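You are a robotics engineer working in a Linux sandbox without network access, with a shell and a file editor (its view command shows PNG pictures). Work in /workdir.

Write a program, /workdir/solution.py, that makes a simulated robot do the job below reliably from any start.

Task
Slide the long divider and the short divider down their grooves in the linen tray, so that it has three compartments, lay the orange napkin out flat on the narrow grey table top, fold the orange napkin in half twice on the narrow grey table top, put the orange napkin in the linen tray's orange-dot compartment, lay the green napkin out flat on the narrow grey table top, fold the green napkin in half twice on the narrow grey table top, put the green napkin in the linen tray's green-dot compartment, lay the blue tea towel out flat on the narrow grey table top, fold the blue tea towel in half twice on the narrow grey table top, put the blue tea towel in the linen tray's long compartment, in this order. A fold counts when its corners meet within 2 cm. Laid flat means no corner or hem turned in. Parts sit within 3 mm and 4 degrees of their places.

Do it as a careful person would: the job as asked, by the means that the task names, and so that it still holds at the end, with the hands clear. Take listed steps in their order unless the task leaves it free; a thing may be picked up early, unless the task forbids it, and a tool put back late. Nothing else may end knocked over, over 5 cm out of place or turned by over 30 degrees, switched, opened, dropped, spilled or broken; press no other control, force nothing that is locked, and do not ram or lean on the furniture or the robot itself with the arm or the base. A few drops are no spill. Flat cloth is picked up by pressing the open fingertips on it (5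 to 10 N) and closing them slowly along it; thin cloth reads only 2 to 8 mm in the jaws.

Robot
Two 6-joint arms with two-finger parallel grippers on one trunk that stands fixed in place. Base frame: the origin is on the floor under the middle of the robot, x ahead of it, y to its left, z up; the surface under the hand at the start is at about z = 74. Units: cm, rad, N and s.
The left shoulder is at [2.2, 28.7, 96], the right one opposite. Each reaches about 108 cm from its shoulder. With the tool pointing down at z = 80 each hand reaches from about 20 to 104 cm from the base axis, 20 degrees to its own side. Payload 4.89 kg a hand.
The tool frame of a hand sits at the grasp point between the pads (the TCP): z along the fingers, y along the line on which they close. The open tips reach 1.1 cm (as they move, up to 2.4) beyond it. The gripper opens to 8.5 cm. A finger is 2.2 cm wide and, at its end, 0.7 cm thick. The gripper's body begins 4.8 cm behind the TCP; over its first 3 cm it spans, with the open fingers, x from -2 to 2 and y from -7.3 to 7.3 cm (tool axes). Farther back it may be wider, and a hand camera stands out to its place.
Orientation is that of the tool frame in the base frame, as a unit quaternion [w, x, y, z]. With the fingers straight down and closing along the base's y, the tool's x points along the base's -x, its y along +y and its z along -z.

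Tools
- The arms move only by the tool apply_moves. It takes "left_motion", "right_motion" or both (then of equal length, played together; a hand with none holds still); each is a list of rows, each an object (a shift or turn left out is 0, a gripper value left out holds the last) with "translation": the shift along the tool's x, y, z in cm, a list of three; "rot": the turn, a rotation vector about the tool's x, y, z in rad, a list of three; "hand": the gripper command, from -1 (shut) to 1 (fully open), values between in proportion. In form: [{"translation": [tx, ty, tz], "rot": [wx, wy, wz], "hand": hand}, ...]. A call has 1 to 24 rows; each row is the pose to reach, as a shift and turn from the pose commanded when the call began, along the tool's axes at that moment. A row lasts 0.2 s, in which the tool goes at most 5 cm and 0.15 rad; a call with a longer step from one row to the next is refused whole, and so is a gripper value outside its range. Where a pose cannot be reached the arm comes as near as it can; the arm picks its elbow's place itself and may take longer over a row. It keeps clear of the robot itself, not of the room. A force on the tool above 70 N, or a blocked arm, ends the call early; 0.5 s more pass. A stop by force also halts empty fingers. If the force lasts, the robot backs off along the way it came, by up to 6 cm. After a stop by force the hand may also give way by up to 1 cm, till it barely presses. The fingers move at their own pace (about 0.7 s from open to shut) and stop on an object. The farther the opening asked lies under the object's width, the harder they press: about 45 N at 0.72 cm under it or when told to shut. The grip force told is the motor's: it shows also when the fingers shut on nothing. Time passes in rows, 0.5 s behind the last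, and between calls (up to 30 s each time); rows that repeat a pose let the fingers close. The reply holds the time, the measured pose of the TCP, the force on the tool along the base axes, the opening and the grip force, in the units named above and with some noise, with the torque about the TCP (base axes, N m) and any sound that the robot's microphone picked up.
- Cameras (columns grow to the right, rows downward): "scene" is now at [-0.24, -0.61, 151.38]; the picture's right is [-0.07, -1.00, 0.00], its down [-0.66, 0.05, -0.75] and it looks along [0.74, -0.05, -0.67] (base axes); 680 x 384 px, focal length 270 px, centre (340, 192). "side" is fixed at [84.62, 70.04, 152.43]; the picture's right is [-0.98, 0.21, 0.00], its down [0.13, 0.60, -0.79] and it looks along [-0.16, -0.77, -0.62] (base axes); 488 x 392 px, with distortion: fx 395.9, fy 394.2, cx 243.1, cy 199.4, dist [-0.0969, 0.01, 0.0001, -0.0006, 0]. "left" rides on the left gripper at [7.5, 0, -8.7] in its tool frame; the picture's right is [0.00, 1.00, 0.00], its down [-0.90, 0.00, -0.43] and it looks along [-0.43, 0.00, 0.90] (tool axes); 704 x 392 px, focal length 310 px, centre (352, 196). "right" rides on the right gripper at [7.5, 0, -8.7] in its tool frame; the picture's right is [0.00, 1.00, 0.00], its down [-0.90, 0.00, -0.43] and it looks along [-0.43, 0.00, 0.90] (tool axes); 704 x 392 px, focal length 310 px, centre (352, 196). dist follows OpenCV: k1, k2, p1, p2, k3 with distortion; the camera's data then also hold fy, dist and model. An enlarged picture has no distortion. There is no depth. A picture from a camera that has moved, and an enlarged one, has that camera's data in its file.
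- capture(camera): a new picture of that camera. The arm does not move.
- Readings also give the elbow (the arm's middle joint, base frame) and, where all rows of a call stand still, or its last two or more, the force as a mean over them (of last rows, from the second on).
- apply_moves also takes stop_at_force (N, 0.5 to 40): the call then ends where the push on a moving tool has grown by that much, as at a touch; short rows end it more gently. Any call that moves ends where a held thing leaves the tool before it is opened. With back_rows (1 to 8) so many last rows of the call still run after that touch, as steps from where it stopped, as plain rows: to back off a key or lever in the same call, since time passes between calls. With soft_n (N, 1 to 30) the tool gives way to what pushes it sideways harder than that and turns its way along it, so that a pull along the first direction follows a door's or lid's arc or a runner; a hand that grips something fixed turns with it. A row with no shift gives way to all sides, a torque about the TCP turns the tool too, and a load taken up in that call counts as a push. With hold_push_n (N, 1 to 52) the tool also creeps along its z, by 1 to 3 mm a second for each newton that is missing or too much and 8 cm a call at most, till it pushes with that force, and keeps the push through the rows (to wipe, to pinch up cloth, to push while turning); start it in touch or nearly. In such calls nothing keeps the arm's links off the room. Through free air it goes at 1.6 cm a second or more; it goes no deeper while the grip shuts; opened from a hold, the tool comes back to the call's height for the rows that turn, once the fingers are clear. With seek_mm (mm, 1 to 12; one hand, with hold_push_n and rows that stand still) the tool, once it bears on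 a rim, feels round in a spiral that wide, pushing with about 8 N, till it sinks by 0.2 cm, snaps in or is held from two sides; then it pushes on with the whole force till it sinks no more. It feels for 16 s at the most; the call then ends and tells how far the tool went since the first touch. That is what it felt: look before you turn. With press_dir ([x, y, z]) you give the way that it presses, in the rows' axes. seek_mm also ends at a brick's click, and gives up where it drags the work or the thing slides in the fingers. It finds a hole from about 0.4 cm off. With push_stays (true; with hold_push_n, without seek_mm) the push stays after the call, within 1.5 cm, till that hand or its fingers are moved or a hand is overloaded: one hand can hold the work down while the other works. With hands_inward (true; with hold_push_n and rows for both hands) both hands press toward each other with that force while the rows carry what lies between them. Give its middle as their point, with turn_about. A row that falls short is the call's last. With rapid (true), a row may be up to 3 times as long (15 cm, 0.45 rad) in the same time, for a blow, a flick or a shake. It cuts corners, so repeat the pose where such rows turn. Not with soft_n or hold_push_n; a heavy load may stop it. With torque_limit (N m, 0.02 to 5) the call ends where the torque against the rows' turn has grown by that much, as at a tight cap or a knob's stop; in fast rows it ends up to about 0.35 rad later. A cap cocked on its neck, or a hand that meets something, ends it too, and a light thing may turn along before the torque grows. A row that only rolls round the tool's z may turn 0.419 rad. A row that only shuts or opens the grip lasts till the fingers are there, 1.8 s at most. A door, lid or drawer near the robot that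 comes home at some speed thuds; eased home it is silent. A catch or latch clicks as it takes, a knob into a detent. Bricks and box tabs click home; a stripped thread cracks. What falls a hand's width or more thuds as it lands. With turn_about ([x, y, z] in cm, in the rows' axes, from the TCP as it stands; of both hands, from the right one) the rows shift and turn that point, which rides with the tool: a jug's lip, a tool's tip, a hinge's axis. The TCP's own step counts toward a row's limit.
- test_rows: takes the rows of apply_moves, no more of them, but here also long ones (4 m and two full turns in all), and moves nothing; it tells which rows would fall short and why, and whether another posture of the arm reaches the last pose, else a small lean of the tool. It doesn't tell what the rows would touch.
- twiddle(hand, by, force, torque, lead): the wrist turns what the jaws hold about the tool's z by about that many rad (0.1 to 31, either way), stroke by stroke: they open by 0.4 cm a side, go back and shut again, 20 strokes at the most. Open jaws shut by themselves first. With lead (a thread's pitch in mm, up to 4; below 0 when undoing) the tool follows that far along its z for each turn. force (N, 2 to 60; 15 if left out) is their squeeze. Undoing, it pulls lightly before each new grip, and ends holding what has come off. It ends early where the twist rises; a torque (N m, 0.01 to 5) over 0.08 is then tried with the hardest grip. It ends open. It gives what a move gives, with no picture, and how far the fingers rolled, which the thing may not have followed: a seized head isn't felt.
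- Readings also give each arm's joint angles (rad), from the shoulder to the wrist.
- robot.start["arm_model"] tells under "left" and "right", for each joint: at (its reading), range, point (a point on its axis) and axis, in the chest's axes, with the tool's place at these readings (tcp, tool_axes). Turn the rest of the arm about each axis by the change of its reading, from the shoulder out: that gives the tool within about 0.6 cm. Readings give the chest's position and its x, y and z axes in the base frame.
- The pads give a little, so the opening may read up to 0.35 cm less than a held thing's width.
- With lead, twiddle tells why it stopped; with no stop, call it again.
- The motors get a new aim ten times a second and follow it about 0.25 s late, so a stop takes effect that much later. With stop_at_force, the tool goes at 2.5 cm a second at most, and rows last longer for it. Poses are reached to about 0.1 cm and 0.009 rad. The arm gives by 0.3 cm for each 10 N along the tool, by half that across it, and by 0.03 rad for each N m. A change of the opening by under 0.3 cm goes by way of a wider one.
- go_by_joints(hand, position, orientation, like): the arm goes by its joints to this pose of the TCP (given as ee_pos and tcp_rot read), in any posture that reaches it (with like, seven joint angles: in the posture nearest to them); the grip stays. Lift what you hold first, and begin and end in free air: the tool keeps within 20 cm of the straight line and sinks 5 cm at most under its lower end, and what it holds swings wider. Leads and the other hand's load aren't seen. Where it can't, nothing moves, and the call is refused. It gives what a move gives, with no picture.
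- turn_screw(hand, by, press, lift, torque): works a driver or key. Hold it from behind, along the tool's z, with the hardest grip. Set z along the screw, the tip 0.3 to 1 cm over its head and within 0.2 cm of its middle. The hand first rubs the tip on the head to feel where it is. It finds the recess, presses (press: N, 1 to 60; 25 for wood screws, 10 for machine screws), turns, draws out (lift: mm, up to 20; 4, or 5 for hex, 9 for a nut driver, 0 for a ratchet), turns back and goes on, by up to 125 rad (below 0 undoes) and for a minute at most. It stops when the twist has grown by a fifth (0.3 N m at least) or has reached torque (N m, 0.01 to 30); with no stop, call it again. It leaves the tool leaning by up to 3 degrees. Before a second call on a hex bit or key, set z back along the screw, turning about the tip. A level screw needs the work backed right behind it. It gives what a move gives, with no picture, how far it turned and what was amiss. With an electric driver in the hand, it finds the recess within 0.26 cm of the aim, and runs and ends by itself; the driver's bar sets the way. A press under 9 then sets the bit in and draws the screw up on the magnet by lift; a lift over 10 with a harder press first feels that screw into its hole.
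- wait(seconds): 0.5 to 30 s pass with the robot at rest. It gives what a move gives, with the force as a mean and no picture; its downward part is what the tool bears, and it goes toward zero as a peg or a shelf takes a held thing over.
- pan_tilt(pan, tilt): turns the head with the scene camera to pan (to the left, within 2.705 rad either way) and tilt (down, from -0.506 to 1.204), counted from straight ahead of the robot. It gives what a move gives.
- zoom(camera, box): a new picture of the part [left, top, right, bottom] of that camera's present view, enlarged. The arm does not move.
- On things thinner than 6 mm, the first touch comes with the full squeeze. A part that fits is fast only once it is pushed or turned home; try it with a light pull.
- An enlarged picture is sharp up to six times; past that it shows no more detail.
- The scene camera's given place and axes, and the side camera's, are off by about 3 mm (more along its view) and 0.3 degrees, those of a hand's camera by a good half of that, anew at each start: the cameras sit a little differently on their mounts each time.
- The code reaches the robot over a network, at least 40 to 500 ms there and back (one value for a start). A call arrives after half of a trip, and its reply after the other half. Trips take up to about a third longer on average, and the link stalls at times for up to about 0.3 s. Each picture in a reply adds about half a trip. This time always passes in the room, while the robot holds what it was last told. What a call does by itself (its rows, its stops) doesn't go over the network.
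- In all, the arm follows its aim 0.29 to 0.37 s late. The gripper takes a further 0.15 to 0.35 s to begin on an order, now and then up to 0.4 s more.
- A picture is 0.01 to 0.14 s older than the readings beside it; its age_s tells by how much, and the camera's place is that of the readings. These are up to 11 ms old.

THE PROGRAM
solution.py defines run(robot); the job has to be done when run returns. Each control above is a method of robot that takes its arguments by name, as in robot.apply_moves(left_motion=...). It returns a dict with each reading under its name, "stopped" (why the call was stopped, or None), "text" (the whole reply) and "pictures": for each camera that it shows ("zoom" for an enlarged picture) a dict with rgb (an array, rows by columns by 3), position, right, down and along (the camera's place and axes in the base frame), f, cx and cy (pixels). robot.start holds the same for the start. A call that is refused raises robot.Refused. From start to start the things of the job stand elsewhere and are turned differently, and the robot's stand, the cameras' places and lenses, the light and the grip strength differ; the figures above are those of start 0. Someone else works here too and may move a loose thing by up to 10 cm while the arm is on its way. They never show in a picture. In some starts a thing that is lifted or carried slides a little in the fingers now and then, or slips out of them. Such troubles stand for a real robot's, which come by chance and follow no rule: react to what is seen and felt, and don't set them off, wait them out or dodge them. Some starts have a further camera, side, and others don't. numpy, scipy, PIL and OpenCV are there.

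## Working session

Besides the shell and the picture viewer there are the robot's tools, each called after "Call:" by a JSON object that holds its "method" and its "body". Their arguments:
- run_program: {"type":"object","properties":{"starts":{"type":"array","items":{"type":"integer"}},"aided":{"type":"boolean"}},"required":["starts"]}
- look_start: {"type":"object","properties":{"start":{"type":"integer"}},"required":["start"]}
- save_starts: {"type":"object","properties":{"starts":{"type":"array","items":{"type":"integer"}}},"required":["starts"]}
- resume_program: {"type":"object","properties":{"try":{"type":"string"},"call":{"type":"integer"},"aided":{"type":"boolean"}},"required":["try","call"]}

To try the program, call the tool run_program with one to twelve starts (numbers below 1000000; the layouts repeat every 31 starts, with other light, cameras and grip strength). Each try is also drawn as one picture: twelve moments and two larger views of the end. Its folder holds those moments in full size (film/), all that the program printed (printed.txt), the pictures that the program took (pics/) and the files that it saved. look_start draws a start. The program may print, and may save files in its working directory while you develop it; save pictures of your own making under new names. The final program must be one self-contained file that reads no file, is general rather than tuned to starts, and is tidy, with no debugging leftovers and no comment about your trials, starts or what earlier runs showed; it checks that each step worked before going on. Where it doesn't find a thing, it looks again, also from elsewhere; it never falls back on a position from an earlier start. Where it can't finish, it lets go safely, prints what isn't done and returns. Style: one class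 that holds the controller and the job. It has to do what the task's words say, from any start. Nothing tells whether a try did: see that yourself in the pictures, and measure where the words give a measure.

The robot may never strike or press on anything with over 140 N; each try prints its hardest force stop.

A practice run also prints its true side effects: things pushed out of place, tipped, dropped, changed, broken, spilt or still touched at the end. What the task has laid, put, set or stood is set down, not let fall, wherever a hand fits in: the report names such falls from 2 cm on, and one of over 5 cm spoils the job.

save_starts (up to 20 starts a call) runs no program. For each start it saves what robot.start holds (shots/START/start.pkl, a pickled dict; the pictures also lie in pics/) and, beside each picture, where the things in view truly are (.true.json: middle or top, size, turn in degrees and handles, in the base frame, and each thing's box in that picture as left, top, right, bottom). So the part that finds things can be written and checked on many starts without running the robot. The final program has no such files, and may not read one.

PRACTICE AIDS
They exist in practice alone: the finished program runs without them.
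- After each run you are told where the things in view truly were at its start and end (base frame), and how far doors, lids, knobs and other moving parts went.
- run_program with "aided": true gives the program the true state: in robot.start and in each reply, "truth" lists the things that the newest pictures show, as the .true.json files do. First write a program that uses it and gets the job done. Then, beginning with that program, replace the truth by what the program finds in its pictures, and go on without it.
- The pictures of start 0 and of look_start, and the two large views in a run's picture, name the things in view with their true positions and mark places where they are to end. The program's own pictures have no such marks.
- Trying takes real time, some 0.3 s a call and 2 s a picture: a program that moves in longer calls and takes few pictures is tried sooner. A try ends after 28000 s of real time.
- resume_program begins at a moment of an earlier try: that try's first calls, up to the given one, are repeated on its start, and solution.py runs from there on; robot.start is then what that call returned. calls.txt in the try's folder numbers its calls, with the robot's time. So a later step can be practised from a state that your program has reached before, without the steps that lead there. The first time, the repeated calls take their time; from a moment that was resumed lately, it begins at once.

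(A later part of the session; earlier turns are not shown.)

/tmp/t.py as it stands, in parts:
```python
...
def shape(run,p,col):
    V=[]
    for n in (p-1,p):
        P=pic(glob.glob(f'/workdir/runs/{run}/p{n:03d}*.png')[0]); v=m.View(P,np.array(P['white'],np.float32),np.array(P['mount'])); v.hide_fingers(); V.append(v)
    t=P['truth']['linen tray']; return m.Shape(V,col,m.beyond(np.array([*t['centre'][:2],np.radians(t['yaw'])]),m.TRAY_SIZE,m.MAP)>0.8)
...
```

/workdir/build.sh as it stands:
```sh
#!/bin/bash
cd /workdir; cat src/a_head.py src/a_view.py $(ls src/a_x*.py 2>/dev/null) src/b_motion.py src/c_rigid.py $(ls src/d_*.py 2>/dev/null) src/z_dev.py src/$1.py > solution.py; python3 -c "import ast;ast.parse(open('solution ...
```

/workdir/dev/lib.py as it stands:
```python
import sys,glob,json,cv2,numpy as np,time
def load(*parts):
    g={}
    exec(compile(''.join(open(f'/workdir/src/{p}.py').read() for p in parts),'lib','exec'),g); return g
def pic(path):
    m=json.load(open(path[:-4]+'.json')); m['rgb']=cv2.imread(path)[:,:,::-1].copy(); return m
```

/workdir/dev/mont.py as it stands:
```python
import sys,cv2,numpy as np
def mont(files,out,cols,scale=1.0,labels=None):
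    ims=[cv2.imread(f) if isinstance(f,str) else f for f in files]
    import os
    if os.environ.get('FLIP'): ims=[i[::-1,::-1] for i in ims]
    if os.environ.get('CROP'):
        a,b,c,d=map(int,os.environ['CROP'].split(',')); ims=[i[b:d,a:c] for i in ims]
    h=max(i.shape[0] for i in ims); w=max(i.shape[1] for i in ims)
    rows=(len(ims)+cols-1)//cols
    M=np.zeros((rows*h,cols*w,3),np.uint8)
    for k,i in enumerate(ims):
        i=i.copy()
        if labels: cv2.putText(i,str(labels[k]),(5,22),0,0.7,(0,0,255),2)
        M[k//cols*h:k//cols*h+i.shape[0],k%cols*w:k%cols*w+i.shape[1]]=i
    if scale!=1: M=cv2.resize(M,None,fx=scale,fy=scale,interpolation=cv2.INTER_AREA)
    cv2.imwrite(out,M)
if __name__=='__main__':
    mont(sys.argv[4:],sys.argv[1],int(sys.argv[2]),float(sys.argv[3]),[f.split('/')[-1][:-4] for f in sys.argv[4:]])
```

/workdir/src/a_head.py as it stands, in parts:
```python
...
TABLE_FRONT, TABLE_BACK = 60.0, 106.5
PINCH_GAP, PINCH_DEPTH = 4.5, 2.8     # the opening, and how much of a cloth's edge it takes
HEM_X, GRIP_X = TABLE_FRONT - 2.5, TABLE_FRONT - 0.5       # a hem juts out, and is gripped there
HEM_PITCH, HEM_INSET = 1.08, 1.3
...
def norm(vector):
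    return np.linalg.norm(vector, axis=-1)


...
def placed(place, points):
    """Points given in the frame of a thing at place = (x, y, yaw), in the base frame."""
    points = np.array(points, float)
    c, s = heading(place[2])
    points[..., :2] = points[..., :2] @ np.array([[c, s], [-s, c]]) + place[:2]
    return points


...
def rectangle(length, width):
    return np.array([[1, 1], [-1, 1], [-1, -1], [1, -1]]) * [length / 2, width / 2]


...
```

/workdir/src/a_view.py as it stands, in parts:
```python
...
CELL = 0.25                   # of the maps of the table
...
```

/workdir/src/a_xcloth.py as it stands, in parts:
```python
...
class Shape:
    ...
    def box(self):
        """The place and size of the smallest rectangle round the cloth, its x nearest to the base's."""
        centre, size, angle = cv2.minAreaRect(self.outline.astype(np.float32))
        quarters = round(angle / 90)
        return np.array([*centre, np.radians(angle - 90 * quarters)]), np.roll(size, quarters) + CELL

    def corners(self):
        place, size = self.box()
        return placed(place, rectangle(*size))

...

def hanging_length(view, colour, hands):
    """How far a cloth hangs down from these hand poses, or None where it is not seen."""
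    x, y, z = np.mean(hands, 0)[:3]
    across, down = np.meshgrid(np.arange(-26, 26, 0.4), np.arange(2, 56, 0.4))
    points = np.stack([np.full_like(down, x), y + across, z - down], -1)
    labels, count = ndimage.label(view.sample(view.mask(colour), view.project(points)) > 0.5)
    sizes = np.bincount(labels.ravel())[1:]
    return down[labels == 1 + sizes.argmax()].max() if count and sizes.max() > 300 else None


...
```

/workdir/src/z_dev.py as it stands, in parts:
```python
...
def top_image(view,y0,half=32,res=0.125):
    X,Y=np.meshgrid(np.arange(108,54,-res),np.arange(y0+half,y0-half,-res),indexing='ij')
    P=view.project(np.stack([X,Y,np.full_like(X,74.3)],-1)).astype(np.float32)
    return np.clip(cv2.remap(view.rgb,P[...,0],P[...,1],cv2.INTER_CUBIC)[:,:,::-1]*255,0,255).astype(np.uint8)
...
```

```bash
cd /workdir; ls runs/027_start2 runs/027_start9 | tr '\n' ' '; echo; sed -n '/clean/,$p' runs/027_start2/log.txt | cut -c1-260 | head -50
```

```text
runs/027_start2: calls.txt film.png log.txt p001_left_survey.json p001_left_survey.png p002_right_survey.json p002_right_survey.png p003_right_look_at.json p003_right_look_at.png p004_right_look_at.json p004_right_look_at.png p005_right_look_at.json p005_right_look_at.png p006_right_look_at.json p006_right_look_at.png p007_right_fit_divider.json p007_right_fit_divider.png p008_right_look_at.json p008_right_look_at.png p009_right_look_at.json p009_right_look_at.png p010_right_look_at.json p010_right_look_at.png p011_right_fit_divider.json p011_right_fit_divider.png p012_right_look_at.json p012_right_look_at.png p013_right_look_at.json p013_right_look_at.png p014_right_look_at.json p014_right_look_at.png p015_left_survey.json p015_left_survey.png p016_right_survey.json p016_right_survey.png p017_scene_<module>.json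 p017_scene_<module>.png p018_left_state.json p018_left_state.png p019_right_state.json p019_right_state.png p020_scene_hang.json p020_scene_hang.png p021_right_opened.json p021_right_opened.png p022_right_wiped.json p022_right_wiped.png p023_left_state.json p023_left_state.png p024_right_state.json p024_right_state.png p025_scene_hang.json p025_scene_hang.png p026_right_opened.json p026_right_opened.png p027_right_wiped.json p027_right_wiped.png p028_left_state.json p028_left_state.png p029_right_state.json p029_right_state.png p030_left_forward.json p030_left_forward.png p031_right_forward.json p031_right_forward.png p032_right_edge.json p032_right_edge.png p033_right_opened.json p033_right_opened.png p034_right_wiped.json p034_right_wiped.png p035_left_state.json p035_left_state.png p036_right_state.json p036_right_state.png p037_left_forward.json p037_left_forward.png p038_right_forward.json p038_right_forward.png p039_left_forward.json p039_left_forward.png p040_right_forward.json p040_right_forward.png p041_left_forward.json p041_left_forward.png p042_right_forward.json p042_right_forward.png p043_left_state.json p043_left_state.png p044_right_state.json p044_right_state.png p045_left_state.json p045_left_state.png p046_right_state.json p046_right_state.png p047_leftZ_corner.json p047_leftZ_corner.png p048_rightZ_corner.json p048_rightZ_corner.png p049_left_forward.json p049_left_forward.png p050_right_forward.json p050_right_forward.png p051_left_forward.json p051_left_forward.png p052_right_forward.json p052_right_forward.png p053_left_forward.json p053_left_forward.png p054_right_forward.json p054_right_forward.png printed.txt solution.py top019.png top024.png top029.png top031.png top036.png top038.png top040.png top042.png top044.png top046.png top050.png top052.png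 top054.png  runs/027_start9: calls.txt film.png log.txt p001_left_survey.json p001_left_survey.png p002_right_survey.json p002_right_survey.png p003_right_look_at.json p003_right_look_at.png p004_right_look_at.json p004_right_look_at.png p005_right_look_at.json p005_right_look_at.png p006_right_look_at.json p006_right_look_at.png p007_right_fit_divider.json p007_right_fit_divider.png p008_right_look_at.json p008_right_look_at.png p009_right_look_at.json p009_right_look_at.png p010_right_look_at.json p010_right_look_at.png p011_right_fit_divider.json p011_right_fit_divider.png p012_right_look_at.json p012_right_look_at.png p013_right_look_at.json p013_right_look_at.png p014_right_look_at.json p014_right_look_at.png p015_left_survey.json p015_left_survey.png p016_right_survey.json p016_right_survey.png p017_scene_<module>.json p017_scene_<module>.png p018_left_state.json p018_left_state.png p019_right_state.json p019_right_state.png p020_scene_hang.json p020_scene_hang.png p021_left_state.json p021_left_state.png p022_right_state.json p022_right_state.png p023_scene_hang.json p023_scene_hang.png p024_right_opened.json p024_right_opened.png p025_right_wiped.json p025_right_wiped.png p026_left_state.json p026_left_state.png p027_right_state.json p027_right_state.png p028_left_forward.json p028_left_forward.png p029_right_forward.json p029_right_forward.png p030_right_edge.json p030_right_edge.png p031_right_opened.json p031_right_opened.png p032_right_wiped.json p032_right_wiped.png p033_left_state.json p033_left_state.png p034_right_state.json p034_right_state.png p035_left_forward.json p035_left_forward.png p036_right_forward.json p036_right_forward.png p037_left_forward.json p037_left_forward.png p038_right_forward.json p038_right_forward.png p039_left_forward.json p039_left_forward.png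 p040_right_forward.json p040_right_forward.png p041_left_state.json p041_left_state.png p042_right_state.json p042_right_state.png p043_left_state.json p043_left_state.png p044_right_state.json p044_right_state.png p045_leftZ_corner.json p045_leftZ_corner.png p046_rightZ_corner.json p046_rightZ_corner.png p047_left_forward.json p047_left_forward.png p048_right_forward.json p048_right_forward.png p049_left_forward.json p049_left_forward.png p050_right_forward.json p050_right_forward.png p051_left_forward.json p051_left_forward.png p052_right_forward.json p052_right_forward.png printed.txt solution.py top019.png top022.png top027.png top029.png top034.png top036.png top038.png top040.png top042.png top044.png top048.png top050.png top052.png 
 257.8   801 c133 p29 clean 6.56 [[65.05, -5.83], [70.25, -31.84]]
 266.0   818 c135 p29 slid left [62.47, -2.41, 74.11, -0.49, -0.0, -0.01] F [1.5, 0.2, 3.5] gap 0.0 gf 15.2
 266.0   818 c135 p29 slid right [62.51, -24.53, 74.11, 0.3, 0.01, 0.0] F [0.5, 0.2, 3.2] gap 0.01 gf 16.9
 268.8   828 c138 p31 forward [[84.12, -0.43], [57.91, -0.56], [58.17, -26.45], [79.66, -26.43]] sides [26.47, 26.47] [26.21, 21.48] [[84.7, -0.4, 74.5], [57.6, 0.0, 72.9], [57.8, -27.2, 72.6], [78.9, -26.2, 75.9]]
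 280.8   853 c142 p31 edge left [59.59, -1.97, 74.41, -1.64, 1.08, -0.15] F [1.24, 0.79, 5.75] gap 0.17 gf 21.3
 280.8   853 c142 p31 edge right [59.48, -25.04, 73.97, 1.64, 1.08, 0.15] F [0.09, 0.02, 0.49] gap 1.11 gf 20.4
 285.1   873 c144 p32 lay 25.6 88.1
 300.1   928 c152 p36 STATE 3 720.88 [27.68, 27.05] [0.74, 0.98, 1.32, 0.35] [[90.9, -0.1, 74.1], [63.8, 0.2, 74.6], [64.2, -26.8, 74.1], [91.3, -26.9, 74.1]]
 300.1   928 c152 p36 clean 6.42 [[64.15, -0.18], [64.63, -26.3]]
 307.4   945 c154 p36 slid left [62.54, -2.63, 74.11, -0.42, 0.0, 0.0] F [1.3, 0.5, 3.6] gap 0.01 gf 17.0
 307.4   945 c154 p36 slid right [62.55, -24.41, 74.12, 0.4, 0.01, 0.0] F [1.2, 1.4, 3.4] gap 0.0 gf 15.1
 310.1   956 c157 p38 forward [[84.27, -0.5], [58.78, -0.55], [59.06, -26.41], [84.4, -27.18]] sides [27.56, 27.56] [25.5, 25.36] [[84.4, -0.4, 74.1], [57.8, -0.2, 72.1], [58.3, -26.9, 71.8], [84.5, -27.6, 74.1]]
 316.6   967 c159 p38 slid left [62.57, -2.76, 74.12, -0.41, 0.01, 0.0] F [1.6, 0.7, 4.5] gap 0.0 gf 16.4
 316.6   967 c159 p38 slid right [62.68, -24.21, 74.11, 0.4, 0.01, 0.0] F [2.1, 0.6, 5.7] gap 0.0 gf 15.2
 319.4   978 c162 p40 forward [[82.95, -0.42], [59.04, -0.44], [59.69, -26.97], [83.13, -27.34]] sides [25.5, 25.36] [23.91, 23.44] [[83.2, -0.3, 74.1], [58.0, -0.3, 70.7], [59.4, -27.3, 73.7], [83.4, -27.6, 74.1]]
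 325.8   989 c164 p40 slid left [62.51, -2.39, 74.1, -0.42, 0.0, 0.0] F [1.1, 0.4, 3.4] gap 0.0 gf 17.6
 325.8   989 c164 p40 slid right [62.6, -24.49, 74.11, 0.39, -0.0, 0.01] F [0.0, -0.1, 4.5] gap 0.0 gf 16.6
 328.7  1000 c167 p42 forward [[81.58, -0.8], [59.18, -0.25], [59.27, -26.59], [81.1, -27.61]] sides [23.91, 23.44] [22.4, 21.86] [[81.7, -0.6, 74.1], [58.7, 0.1, 69.0], [59.1, -27.1, 73.3], [81.2, -28.0, 74.1]]
 328.7  1000 c167 p42 TROUBLE the orange napkin does not come to the table's edge
 331.4  1005 c170 p44 STATE 4 588.38 [22.78, 27.14] [0.52, 0.61, 1.41, 0.31] [[81.7, -0.6, 74.1], [58.7, 0.1, 69.0], [59.1, -27.1, 73.3], [81.2, -28.0, 74.1]]
 331.4  1005 c170 p44 draw in right 8.0
 342.3  1026 c173 p44 slid right [85.99, -13.8, 74.1, 0.4, -0.0, 0.0] F [-1.0, 0.7, 4.4] gap 0.01 gf 17.2
 346.1  1036 c176 p46 STATE 5 734.19 [27.83, 27.25] [0.88, 0.79, 1.25, 0.37] [[61.7, 0.3, 74.7], [60.8, -26.4, 74.1], [88.3, -28.2, 74.1], [88.8, -0.5, 74.1]]
 354.0  1054 c180 p48 slid left [62.59, -2.58, 74.12, -0.39, 0.0, 0.0] F [0.7, 1.1, 1.9] gap 0.0 gf 16.9
 354.0  1054 c180 p48 slid right [62.58, -24.26, 74.1, 0.41, 0.0, 0.0] F [0.6, -0.5, 2.3] gap 0.0 gf 16.7
 356.8  1062 c183 p50 forward [[84.67, -0.08], [58.27, -0.56], [58.54, -26.32], [85.06, -27.21]] sides [26.67, 27.0] [26.4, 26.54] [[84.8, 0.1, 74.1], [57.5, -0.5, 73.0], [58.1, -26.8, 72.8], [85.2, -27.6, 74.1]]
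 363.2  1071 c185 p50 slid left [62.57, -2.74, 74.11, -0.4, 0.0, 0.01] F [1.2, -0.8, 5.8] gap 0.0 gf 17.2
 363.2  1071 c185 p50 slid right [62.52, -24.14, 74.11, 0.4, -0.0, -0.0] F [1.7, -0.1, 3.2] gap 0.0 gf 16.2
 366.0  1080 c188 p52 forward [[84.01, -0.11], [59.4, -0.57], [59.84, -26.92], [84.25, -27.28]] sides [26.4, 26.54] [24.62, 24.41] [[84.2, -0.1, 74.1], [58.5, -0.4, 71.1], [58.8, -26.8, 71.1], [84.4, -27.8, 74.1]]
 372.6  1094 c190 p52 slid left [62.49, -2.46, 74.11, -0.4, 0.0, 0.0] F [0.8, 0.1, 4.4] gap 0.01 gf 17.1
 372.6  1094 c190 p52 slid right [62.65, -24.43, 74.11, 0.39, 0.0, -0.0] F [1.1, -0.2, 5.1] gap 0.0 gf 17.3
 375.4  1104 c193 p54 forward [[82.3, -0.27], [59.69, -0.13], [59.84, -27.03], [82.04, -27.38]] sides [24.62, 24.41] [22.61, 22.2] [[82.4, -0.1, 74.1], [59.4, 0.0, 72.4], [59.7, -27.2, 74.0], [82.3, -27.8, 74.1]]
 375.4  1104 c193 p54 Traceback (most recent call last):
  File "solution.py", line 1505, in run
    shape=b.fold(cloth,shape.cloth_corners(),y)
  File "solution.py", line 1311, in fold
    corners = self.bring_forward(cloth, corners, y)
  File "solution.py", line 1084, in bring_forward
    raise Trouble(f"the {cloth.name} does not come to the table's edge")
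<run_path>.Trouble: the orange napkin does not come to the table's edge
```

```bash
cd /workdir; R=runs/027_start2; FLIP=1 python3 dev/mont.py /tmp/m.png 2 0.9 $R/p031_right_forward.png $R/p032_right_edge.png $R/p033_right_opened.png $R/p034_right_wiped.png $R/p036_right_state.png $R/p038_right_forward.png
```

```text
(no output)
```

View /tmp/m.png

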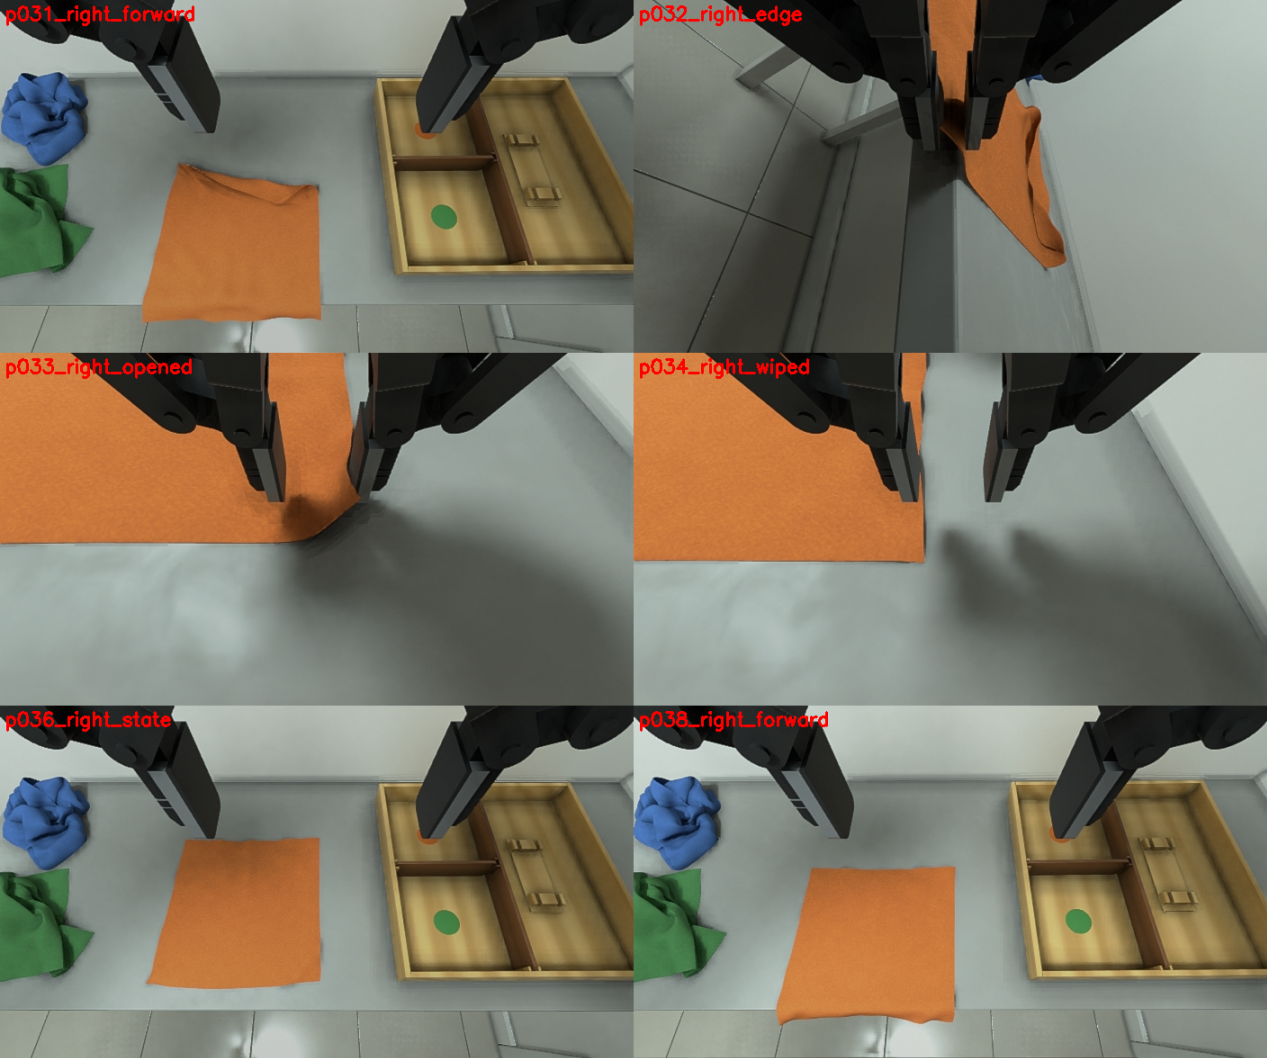

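```bash
cd /workdir; cat > /tmp/droop.py <<'E'
import re,glob,ast,numpy as np
for f in sorted(glob.glob('runs/02[67]_start*/log.txt')):
    prev=None; out=[]
    for l in open(f):
        if ' forward ' in l:
            m=re.search(r'(\[\[[^a-z]*\]\])\s*$',l)
            s=l.strip(); i=s.rfind('[[' ); T=np.array(ast.literal_eval(s[i:]))
            seen=np.array(ast.literal_eval(s[s.find('[['):s.find(']]')+2]))
            o=np.argsort(T[:,0]); near=T[o[:2]]; near=near[np.argsort(-near[:,1])]
            out.append(('*' if prev!='f' else ' ')+' '.join('(%.1f,%.1f|%.1f)'%(60-p[0],p[2]-74.1,60-q[0]) for p,q in zip(near,seen[1:3])))
            prev='f'
        elif 'STATE' in l: prev='s'
    if out: print(f[5:-8],' ; '.join(o for o in out if o[0]=='*'))
E
python3 /tmp/droop.py; grep -h " edge " runs/02[67]_start*/log.txt | cut -c18-150
```

```text
026_start0 *(0.6,0.0|0.6) (1.3,-0.1|1.4) ; *(1.0,-0.1|1.0) (0.3,1.2|0.2) ; *(1.3,-0.5|1.2) (0.0,1.2|-0.2) ; *(0.8,0.0|0.8) (0.3,1.2|0.0)
026_start1 *(1.3,1.1|1.0) (1.0,-0.2|0.9)
026_start11 *(1.1,0.0|1.0) (0.7,-0.1|0.6)
026_start2 *(0.2,0.0|-0.1) (0.8,-0.1|0.6) ; *(0.8,-0.1|0.5) (1.0,-0.2|0.9)
026_start8 *(-0.1,0.0|-0.2) (0.7,0.0|0.6) ; *(-0.3,0.0|-0.5) (0.2,0.0|0.1)
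027_start1 *(2.2,-1.5|1.9) (1.0,-1.1|0.8)
027_start11 *(1.9,-2.1|1.4) (1.2,-2.1|0.8)
027_start13 *(2.2,-1.5|1.9) (1.1,-1.1|0.9)
027_start16 *(1.2,-1.1|0.8) (0.9,-0.6|0.7) ; *(1.2,-1.0|0.9) (1.0,-2.2|0.9) ; *(1.1,-0.7|0.9) (1.0,-2.0|0.6)
027_start2 *(2.4,-1.2|2.1) (2.2,-1.5|1.8) ; *(2.2,-2.0|1.2) (1.7,-2.3|0.9) ; *(2.5,-1.1|1.7) (1.9,-1.3|1.5)
027_start24 *(2.3,-1.4|2.1) (0.9,-0.6|0.9) ; *(2.2,-1.6|2.0) (0.9,-0.5|0.9)
027_start9 *(2.3,-1.1|2.0) (2.4,-1.0|2.4) ; *(2.4,-1.4|2.1) (1.0,-0.4|1.2) ; *(2.4,-1.0|2.1) (0.7,-0.2|1.0)
 p36 edge left [61.11, 18.23, 72.56, -1.64, 1.06, -0.14] F [7.79, 4.77, -39.78] gap 3.41 gf 32.0
 p36 edge right [60.98, -22.26, 72.59, 1.64, 1.05, 0.15] F [0.14, -3.24, -42.16] gap 3.39 gf 31.5
 p36 edge left [61.1, -7.19, 72.52, -1.65, 1.06, -0.14] F [6.48, 0.63, -51.16] gap 3.35 gf 35.7
 p36 edge right [61.15, -31.05, 72.53, 1.64, 1.06, 0.14] F [1.95, -5.18, -39.36] gap 3.42 gf 35.6
 p31 edge left [59.59, -1.97, 74.41, -1.64, 1.08, -0.15] F [1.24, 0.79, 5.75] gap 0.17 gf 21.3
 p31 edge right [59.48, -25.04, 73.97, 1.64, 1.08, 0.15] F [0.09, 0.02, 0.49] gap 1.11 gf 20.4
 p29 edge left [59.52, -1.1, 74.37, -1.64, 1.09, -0.15] F [2.34, 0.69, 9.01] gap 0.14 gf 26.6
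 p29 edge right [59.65, -23.87, 74.38, 1.64, 1.09, 0.15] F [1.67, 0.33, 7.73] gap 0.18 gf 29.5
```

```bash
cd /workdir; for k in 24 16 1 9 11; do echo == $k; grep -B4 -A0 " forward " runs/027_start$k/log.txt | head -5 | cut -c14-330; done
```

```text
== 24
c154 p31 STATE 3 602.31 [24.25, 27.79] [3.35, 0.58, 1.4, 0.58] [[66.8, -3.3, 74.1], [63.4, -30.2, 74.1], [87.1, -33.7, 74.6], [86.9, -6.5, 75.0]]
c154 p31 clean 5.89 [[66.96, -3.86], [63.82, -29.99]]
c156 p31 slid left [62.56, -11.37, 74.11, -0.34, 0.0, 0.01] F [1.3, 0.2, 5.0] gap 0.0 gf 17.4
c156 p31 slid right [62.56, -33.33, 74.1, 0.46, 0.01, -0.0] F [0.2, 0.6, 3.8] gap 0.0 gf 21.9
c159 p33 forward [[78.03, -9.01], [57.91, -9.39], [59.15, -35.72], [81.36, -36.17]] sides [23.96, 23.96] [20.13, 22.22] [[77.7, -9.1, 75.0], [57.7, -8.6, 72.7], [59.1, -36.0, 73.5], [81.3, -36.1, 74.6]]
== 16
c152 p34 STATE 3 726.94 [27.71, 27.65] [2.02, 1.1, 0.71, 0.7] [[67.1, 8.6, 74.1], [61.8, -18.3, 74.1], [88.6, -23.2, 74.5], [92.9, 2.2, 75.3]]
c152 p34 clean 6.12 [[67.45, 8.38], [62.32, -17.94]]
c154 p34 slid left [62.64, 1.15, 74.11, -0.31, 0.01, 0.0] F [1.9, 0.8, 3.9] gap 0.0 gf 20.4
c154 p34 slid right [62.62, -21.24, 74.11, 0.5, 0.01, 0.0] F [1.6, 0.8, 4.6] gap 0.0 gf 17.6
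c157 p36 forward [[84.02, 2.63], [59.2, 3.23], [59.3, -23.37], [84.28, -23.47]] sides [27.6, 27.6] [24.83, 24.99] [[83.8, 2.5, 75.2], [58.8, 3.6, 73.0], [59.1, -23.8, 73.5], [84.5, -23.6, 74.5]]
== 1
c195 p44 STATE 6 1272.12 [30.28, 43.81] [1.44, 0.64, 1.31, 0.31] [[64.8, 20.9, 74.1], [64.3, -22.3, 74.1], [92.9, -23.2, 75.3], [92.8, 19.6, 74.6]]
c195 p44 clean 5.97 [[65.16, 20.84], [64.44, -21.91]]
c197 p44 slid left [62.61, 17.35, 74.15, -0.39, 0.0, -0.0] F [0.3, 0.3, 3.7] gap 0.0 gf 24.1
c197 p44 slid right [62.57, -20.91, 74.12, 0.41, 0.01, 0.01] F [1.6, 0.2, 4.1] gap 0.0 gf 19.7
c200 p46 forward [[86.28, 19.25], [58.08, 18.86], [59.21, -23.24], [86.88, -24.05]] sides [29.81, 29.81] [28.2, 27.68] [[85.5, 19.0, 74.6], [57.8, 19.5, 72.6], [59.0, -23.6, 73.0], [86.3, -24.0, 75.2]]
== 9
c168 p27 STATE 2 655.81 [26.62, 27.57] [0.66, 1.38, 0.55, 5.97] [[91.4, 0.6, 74.1], [66.0, -6.9, 74.1], [72.7, -33.2, 74.3], [90.5, -27.6, 74.1]]
c168 p27 clean 6.48 [[66.39, -7.24], [72.68, -32.35]]
c170 p27 slid left [62.57, -1.93, 74.11, -0.53, 0.0, -0.01] F [0.7, -0.3, 3.6] gap 0.0 gf 24.2
c170 p27 slid right [62.55, -23.34, 74.1, 0.27, 0.0, 0.0] F [1.4, -0.4, 4.2] gap 0.0 gf 21.6
c173 p29 forward [[83.95, 1.31], [57.97, -0.0], [57.64, -25.36], [83.82, -24.27]] sides [26.25, 26.25] [26.01, 26.2] [[84.5, 1.3, 74.1], [57.7, 0.5, 73.0], [57.6, -26.4, 73.1], [83.0, -25.1, 74.1]]
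== 11
c219 p54 STATE 9 688.12 [27.91, 27.16] [1.64, 0.68, 2.72, 0.73] [[63.4, -4.5, 74.1], [64.4, -31.5, 74.1], [87.7, -32.6, 76.1], [89.2, -6.1, 74.5]]
c219 p54 clean 6.27 [[63.68, -4.68], [64.81, -31.18]]
c221 p54 slid left [62.56, -8.57, 74.12, -0.42, 0.01, -0.0] F [0.2, 0.1, 3.2] gap 0.01 gf 26.1
c221 p54 slid right [62.45, -30.69, 74.12, 0.37, -0.0, 0.0] F [1.5, -0.1, 3.3] gap 0.0 gf 29.3
c224 p56 forward [[83.6, -7.07], [58.58, -6.64], [59.25, -32.82], [84.19, -33.34]] sides [27.77, 27.77] [25.03, 24.94] [[82.9, -6.9, 74.5], [58.1, -6.3, 72.0], [58.8, -32.8, 72.0], [84.5, -33.5, 74.1]]
```

```bash
cd /workdir; FLIP=1 python3 dev/mont.py /tmp/m.png 2 0.9 runs/027_start24/p031_right_state.png runs/027_start24/p033_right_forward.png runs/027_start16/p034_right_state.png runs/027_start16/p036_right_forward.png runs/027_start1/p044_right_state.png runs/027_start1/p046_right_forward.png
```

```text
(no output)
```

View /tmp/m.png

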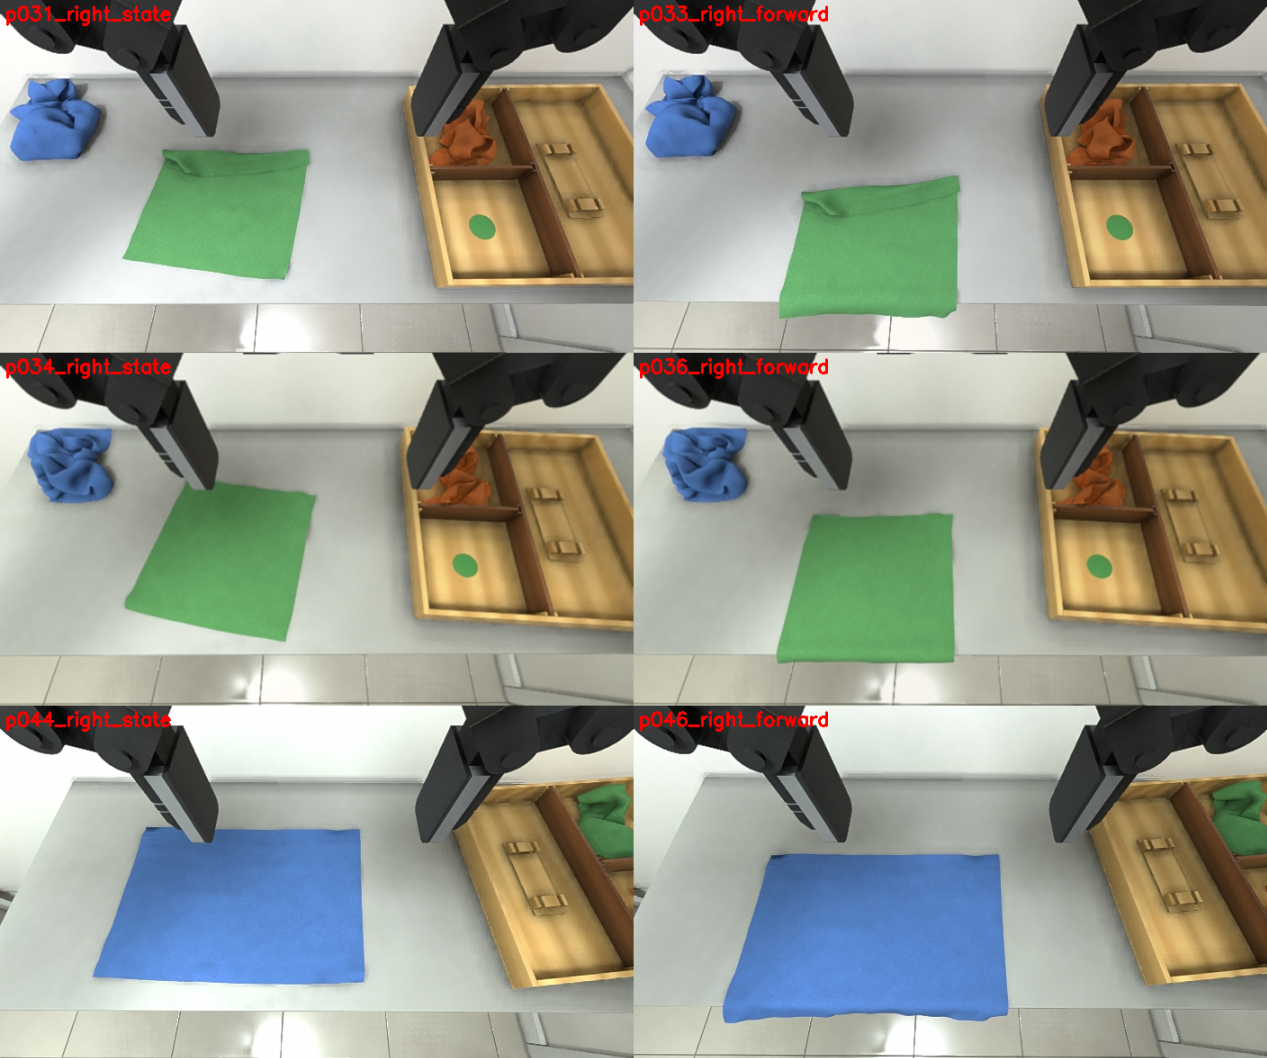

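```bash
cd /workdir; cp src/d_cloth.py old/d_cloth_v4.py; cp src/a_xcloth.py old/a_xcloth_v4.py
python3 - <<'E'
import re
p='src/a_xcloth.py'; s=open(p).read()
a=s.index('    def corners(self):'); b=s.index('def hanging_length')
s=s[:a]+'''    def corners(self, turn=None):
        """Where the hems meet, or would meet: far left, near left, near right, far right.
        `turn` is the direction that counts as far."""
        turn = self.box()[0][2] if turn is None else turn
        local, corners = placed([0, 0, -turn], self.outline), []
        for signs in rectangle(2, 2):
            points = local * signs
            close = points[norm(points - points[points.sum(1).argmax()]) < 3]
            corners.append((close.max(0) + CELL / 2) * signs)
        return placed([0, 0, turn], corners)

    def gaps(self, corners):
        """How far the outline stays from each of these corners."""
        return norm(corners[:, None] - self.outline).min(1)

    def corner_gaps(self):
        place, size = self.box()
        return np.concatenate([self.gaps(placed(place, rectangle(*size))), self.gaps(self.corners())])

    def is_flat(self, size):
        """Whether the outline is the whole rectangle of a cloth of this size."""
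        corners = self.corners()
        hems = np.sort(norm(corners - np.roll(corners, 1, 0)))
        return (np.all(hems > np.repeat(size, 2) - 1.2) and self.area > 0.93 * np.prod(size)
                and self.gaps(corners).max() < 0.95)


'''+s[b:]
open(p,'w').write(s)
p='src/a_head.py'; s=open(p).read()
s=s.replace('HEM_X, GRIP_X = TABLE_FRONT - 2.5,','HEM_X, GRIP_X = TABLE_FRONT - 2.1,')
open(p,'w').write(s)
E
sed -i 's/cloth_corners()/corners()/g' src/d_cloth.py src/z_dev.py src/e17.py dev/smoke.py
./build.sh e17; cat /tmp/t.py
```

```text
import sys; sys.path.insert(0,'/workdir/dev')
import fake,importlib.util,os,numpy as np,glob,time,cv2
sp=importlib.util.spec_from_file_location('sol','/workdir/solution.py'); m=importlib.util.module_from_spec(sp); sp.loader.exec_module(m)
os.makedirs('/tmp/fake',exist_ok=True); os.chdir('/tmp/fake')
from lib import pic
from mont import mont
def shape(run,p,col):
    V=[]
    for n in (p-1,p):
        P=pic(glob.glob(f'/workdir/runs/{run}/p{n:03d}*.png')[0]); v=m.View(P,np.array(P['white'],np.float32),np.array(P['mount'])); v.hide_fingers(); V.append(v)
    t=P['truth']['linen tray']; return m.Shape(V,col,m.beyond(np.array([*t['centre'][:2],np.radians(t['yaw'])]),m.TRAY_SIZE,m.MAP)>0.8)
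if __name__=='__main__':
  f=fake.Fake(14); b=m.Dev(f); files=[]
  for run,p,col,laid in [('013_start14',2,'green',0),('013_start14',6,'green',1),('013_start14',10,'green',1),('013_start293',6,'green',1),('013_start293',10,'green',1),('012_start16',2,'blue',0),('012_start16',6,'blue',1),('012_start16',10,'blue',1),('012_start48',6,'blue',1),('012_start48',18,'blue',1),('012_start47',10,'blue',1),('012_start17',6,'blue',1)]:
    sh=shape(run,p,col); c=[c for c in m.CLOTHS if c.colour==col][0]
    t=time.time(); H=sh.holds(max(c.size),laid); b.draw(sh,H,f'{run}_{p}.png'); files.append(f'{run}_{p}.png'); t1=time.time()
    for i,h in enumerate(H[:40]):
        r=b.plan_lift(h.spots,c,5)
        if r: b.pinch({k:v[0] for k,v in r.items()}); b.spread({k:v[1:] for k,v in r.items()},c,5,40); b.view_cloth=None; b.move(**{h:[m.shifted(m.REST[h],dx=10)] for h in m.HANDS}); break
    print(run,p,len(H),i,round(h.score,2),h.hem is not None,'%.2f %.2f'%(t1-t,time.time()-t1),sh.is_flat(c.size))
  mont(files,'/tmp/m.png',4,0.8)
```

```bash
cd /workdir; cat > /tmp/flat.py <<'E'
import sys,re; sys.path.insert(0,'/tmp')
from t import *
files=[]
for f in sorted(glob.glob('/workdir/runs/02[67]_start*/log.txt')):
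    L=open(f).read(); col=re.search(r'variant (\w+)',L).group(1); c=[c for c in m.CLOTHS if c.colour==col][0]
    for mm in re.finditer(r' p(\d+) STATE \d+ ([\d.]+) .* (\[\[.*\]\])',L):
        if float(mm.group(2))>0.9*np.prod(c.size):
            run=f.split('/')[3]; sh=shape(run,int(mm.group(1)),col); C=sh.corners(); T=np.array(eval(mm.group(3)))
            print(run,mm.group(1),col,round(sh.area),sh.is_flat(c.size),m.norm(C-np.roll(C,1,0)).round(1),sh.gaps(C).round(2),'z',(T[:,2]-74.1).round(1)[m.norm(C[:,None]-T[:,:2]).argmin(1)],'err',m.norm(C[:,None]-T[:,:2]).min(1).round(1))
            im=m.top_image(sh.views[0],sh.centre[1],half=26); n=f'{run[1:3]}_{run[9:]}_{mm.group(1)}_{int(sh.is_flat(c.size))}.png'; cv2.imwrite(n,im[70:390]); files.append(n)
mont(files,'/tmp/m.png',4,0.9)
E
python3 /tmp/flat.py
```

```text
026_start0 29 orange 728 False [25.9 27.4 27.6 27.7] [1.21 0.52 0.47 0.71] z [0.  0.  0.  0.9] err [1.3 0.3 0.  1. ]
026_start1 29 blue 1230 False [39.3 28.4 43.5 30.2] [2.16 0.55 1.17 0.34] z [0.  0.  0.  0.6] err [6.1 0.3 1.2 0.4]
026_start1 34 blue 1253 False [42.6 29.6 43.5 26.9] [0.48 0.56 0.39 1.31] z [0.9 0.9 0.2 1.4] err [0.9 0.3 0.4 2.3]
026_start11 32 orange 724 True [26.4 27.3 27.3 27.5] [0.76 0.62 0.62 0.38] z [0.4 0.  0.  1.1] err [0.8 0.2 0.4 0.8]
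026_start2 29 orange 734 True [27.4 27.7 27.4 26.8] [0.66 0.46 0.49 0.6 ] z [0.  0.  0.  1.2] err [0.4 0.2 0.4 0.8]
026_start2 33 orange 740 True [27.4 27.5 27.5 27.4] [0.61 0.41 0.43 0.54] z [ 0.   0.  -0.1  1.2] err [0.4 0.4 0.2 0.8]
026_start8 32 blue 1246 False [42.9 26.2 43.3 30.2] [1.8  0.41 0.28 0.34] z [0.5 0.  0.  1.1] err [2.9 0.1 0.3 0.7]
026_start8 36 blue 1244 False [43.3 26.4 43.4 30. ] [1.95 0.4  0.44 0.4 ] z [0.5 0.  0.  1.1] err [3.1 0.1 0.3 0.5]
026_start8 38 blue 1239 False [43.6 26.6 42.5 29.9] [2.24 0.54 0.42 0.38] z [0.6 0.  0.  1.1] err [2.5 0.2 0.3 0.6]
026_start8 42 blue 1240 False [43.7 26.8 42.8 30.1] [2.33 0.44 0.56 0.39] z [0.5 0.  0.  1.1] err [3.4 0.3 0.3 0.5]
027_start0 49 orange 718 False [26.5 27.2 27.3 27. ] [1.22 0.67 0.8  0.4 ] z [0.  0.  0.9 0.8] err [0.8 0.3 0.6 0.2]
027_start1 44 blue 1272 False [43.8 29.3 43.7 29.6] [0.97 0.42 0.76 0.31] z [0.5 0.  0.  1.2] err [1.6 0.3 0.4 0.8]
027_start11 54 orange 688 False [26.9 27.3 27.2 25.8] [1.05 0.64 0.83 0.73] z [0.4 0.  0.  2. ] err [1.4 0.3 0.4 2.1]
027_start11 64 orange 743 False [27.3 27.4 27.  27.7] [1.12 0.51 0.77 0.9 ] z [0.3 0.1 0.  0. ] err [1.7 0.2 0.4 0.4]
027_start13 37 blue 1232 False [41.8 29.7 44.  29.6] [1.18 0.42 0.76 0.42] z [0.4 0.5 0.  0. ] err [2.7 0.4 0.5 0.2]
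027_start16 34 green 727 False [26.3 27.3 27.6 27.6] [0.82 0.69 0.61 0.68] z [1.2 0.  0.  0.4] err [0.9 0.3 0.  0.4]
027_start16 44 green 733 True [26.9 27.  27.  27.7] [0.77 0.57 0.58 0.71] z [0.9 0.  0.  0.4] err [0.6 0.1 0.  0.3]
027_start16 54 green 731 True [26.9 27.  27.  27.7] [0.67 0.63 0.57 0.61] z [0.9 0.  0.  0.4] err [0.6 0.2 0.  0.2]
027_start2 36 orange 721 True [26.5 27.3 26.8 27. ] [0.36 0.63 0.59 0.32] z [0.  0.5 0.  0. ] err [0.  0.2 0.1 0.3]
027_start2 46 orange 734 True [27.3 27.3 26.8 27.2] [0.59 0.5  0.68 0.34] z [0.  0.6 0.  0. ] err [0.2 0.1 0.2 0.3]
027_start9 34 orange 713 False [26.3 27.2 26.7 27.5] [0.56 0.53 0.78 0.54] z [0.  0.3 0.  0. ] err [0.3 0.  0.6 0.5]
027_start9 44 orange 727 True [27.  27.  26.9 27.3] [0.48 0.46 0.51 0.71] z [0.  0.3 0.  0. ] err [0.4 0.  0.2 0.5]
```

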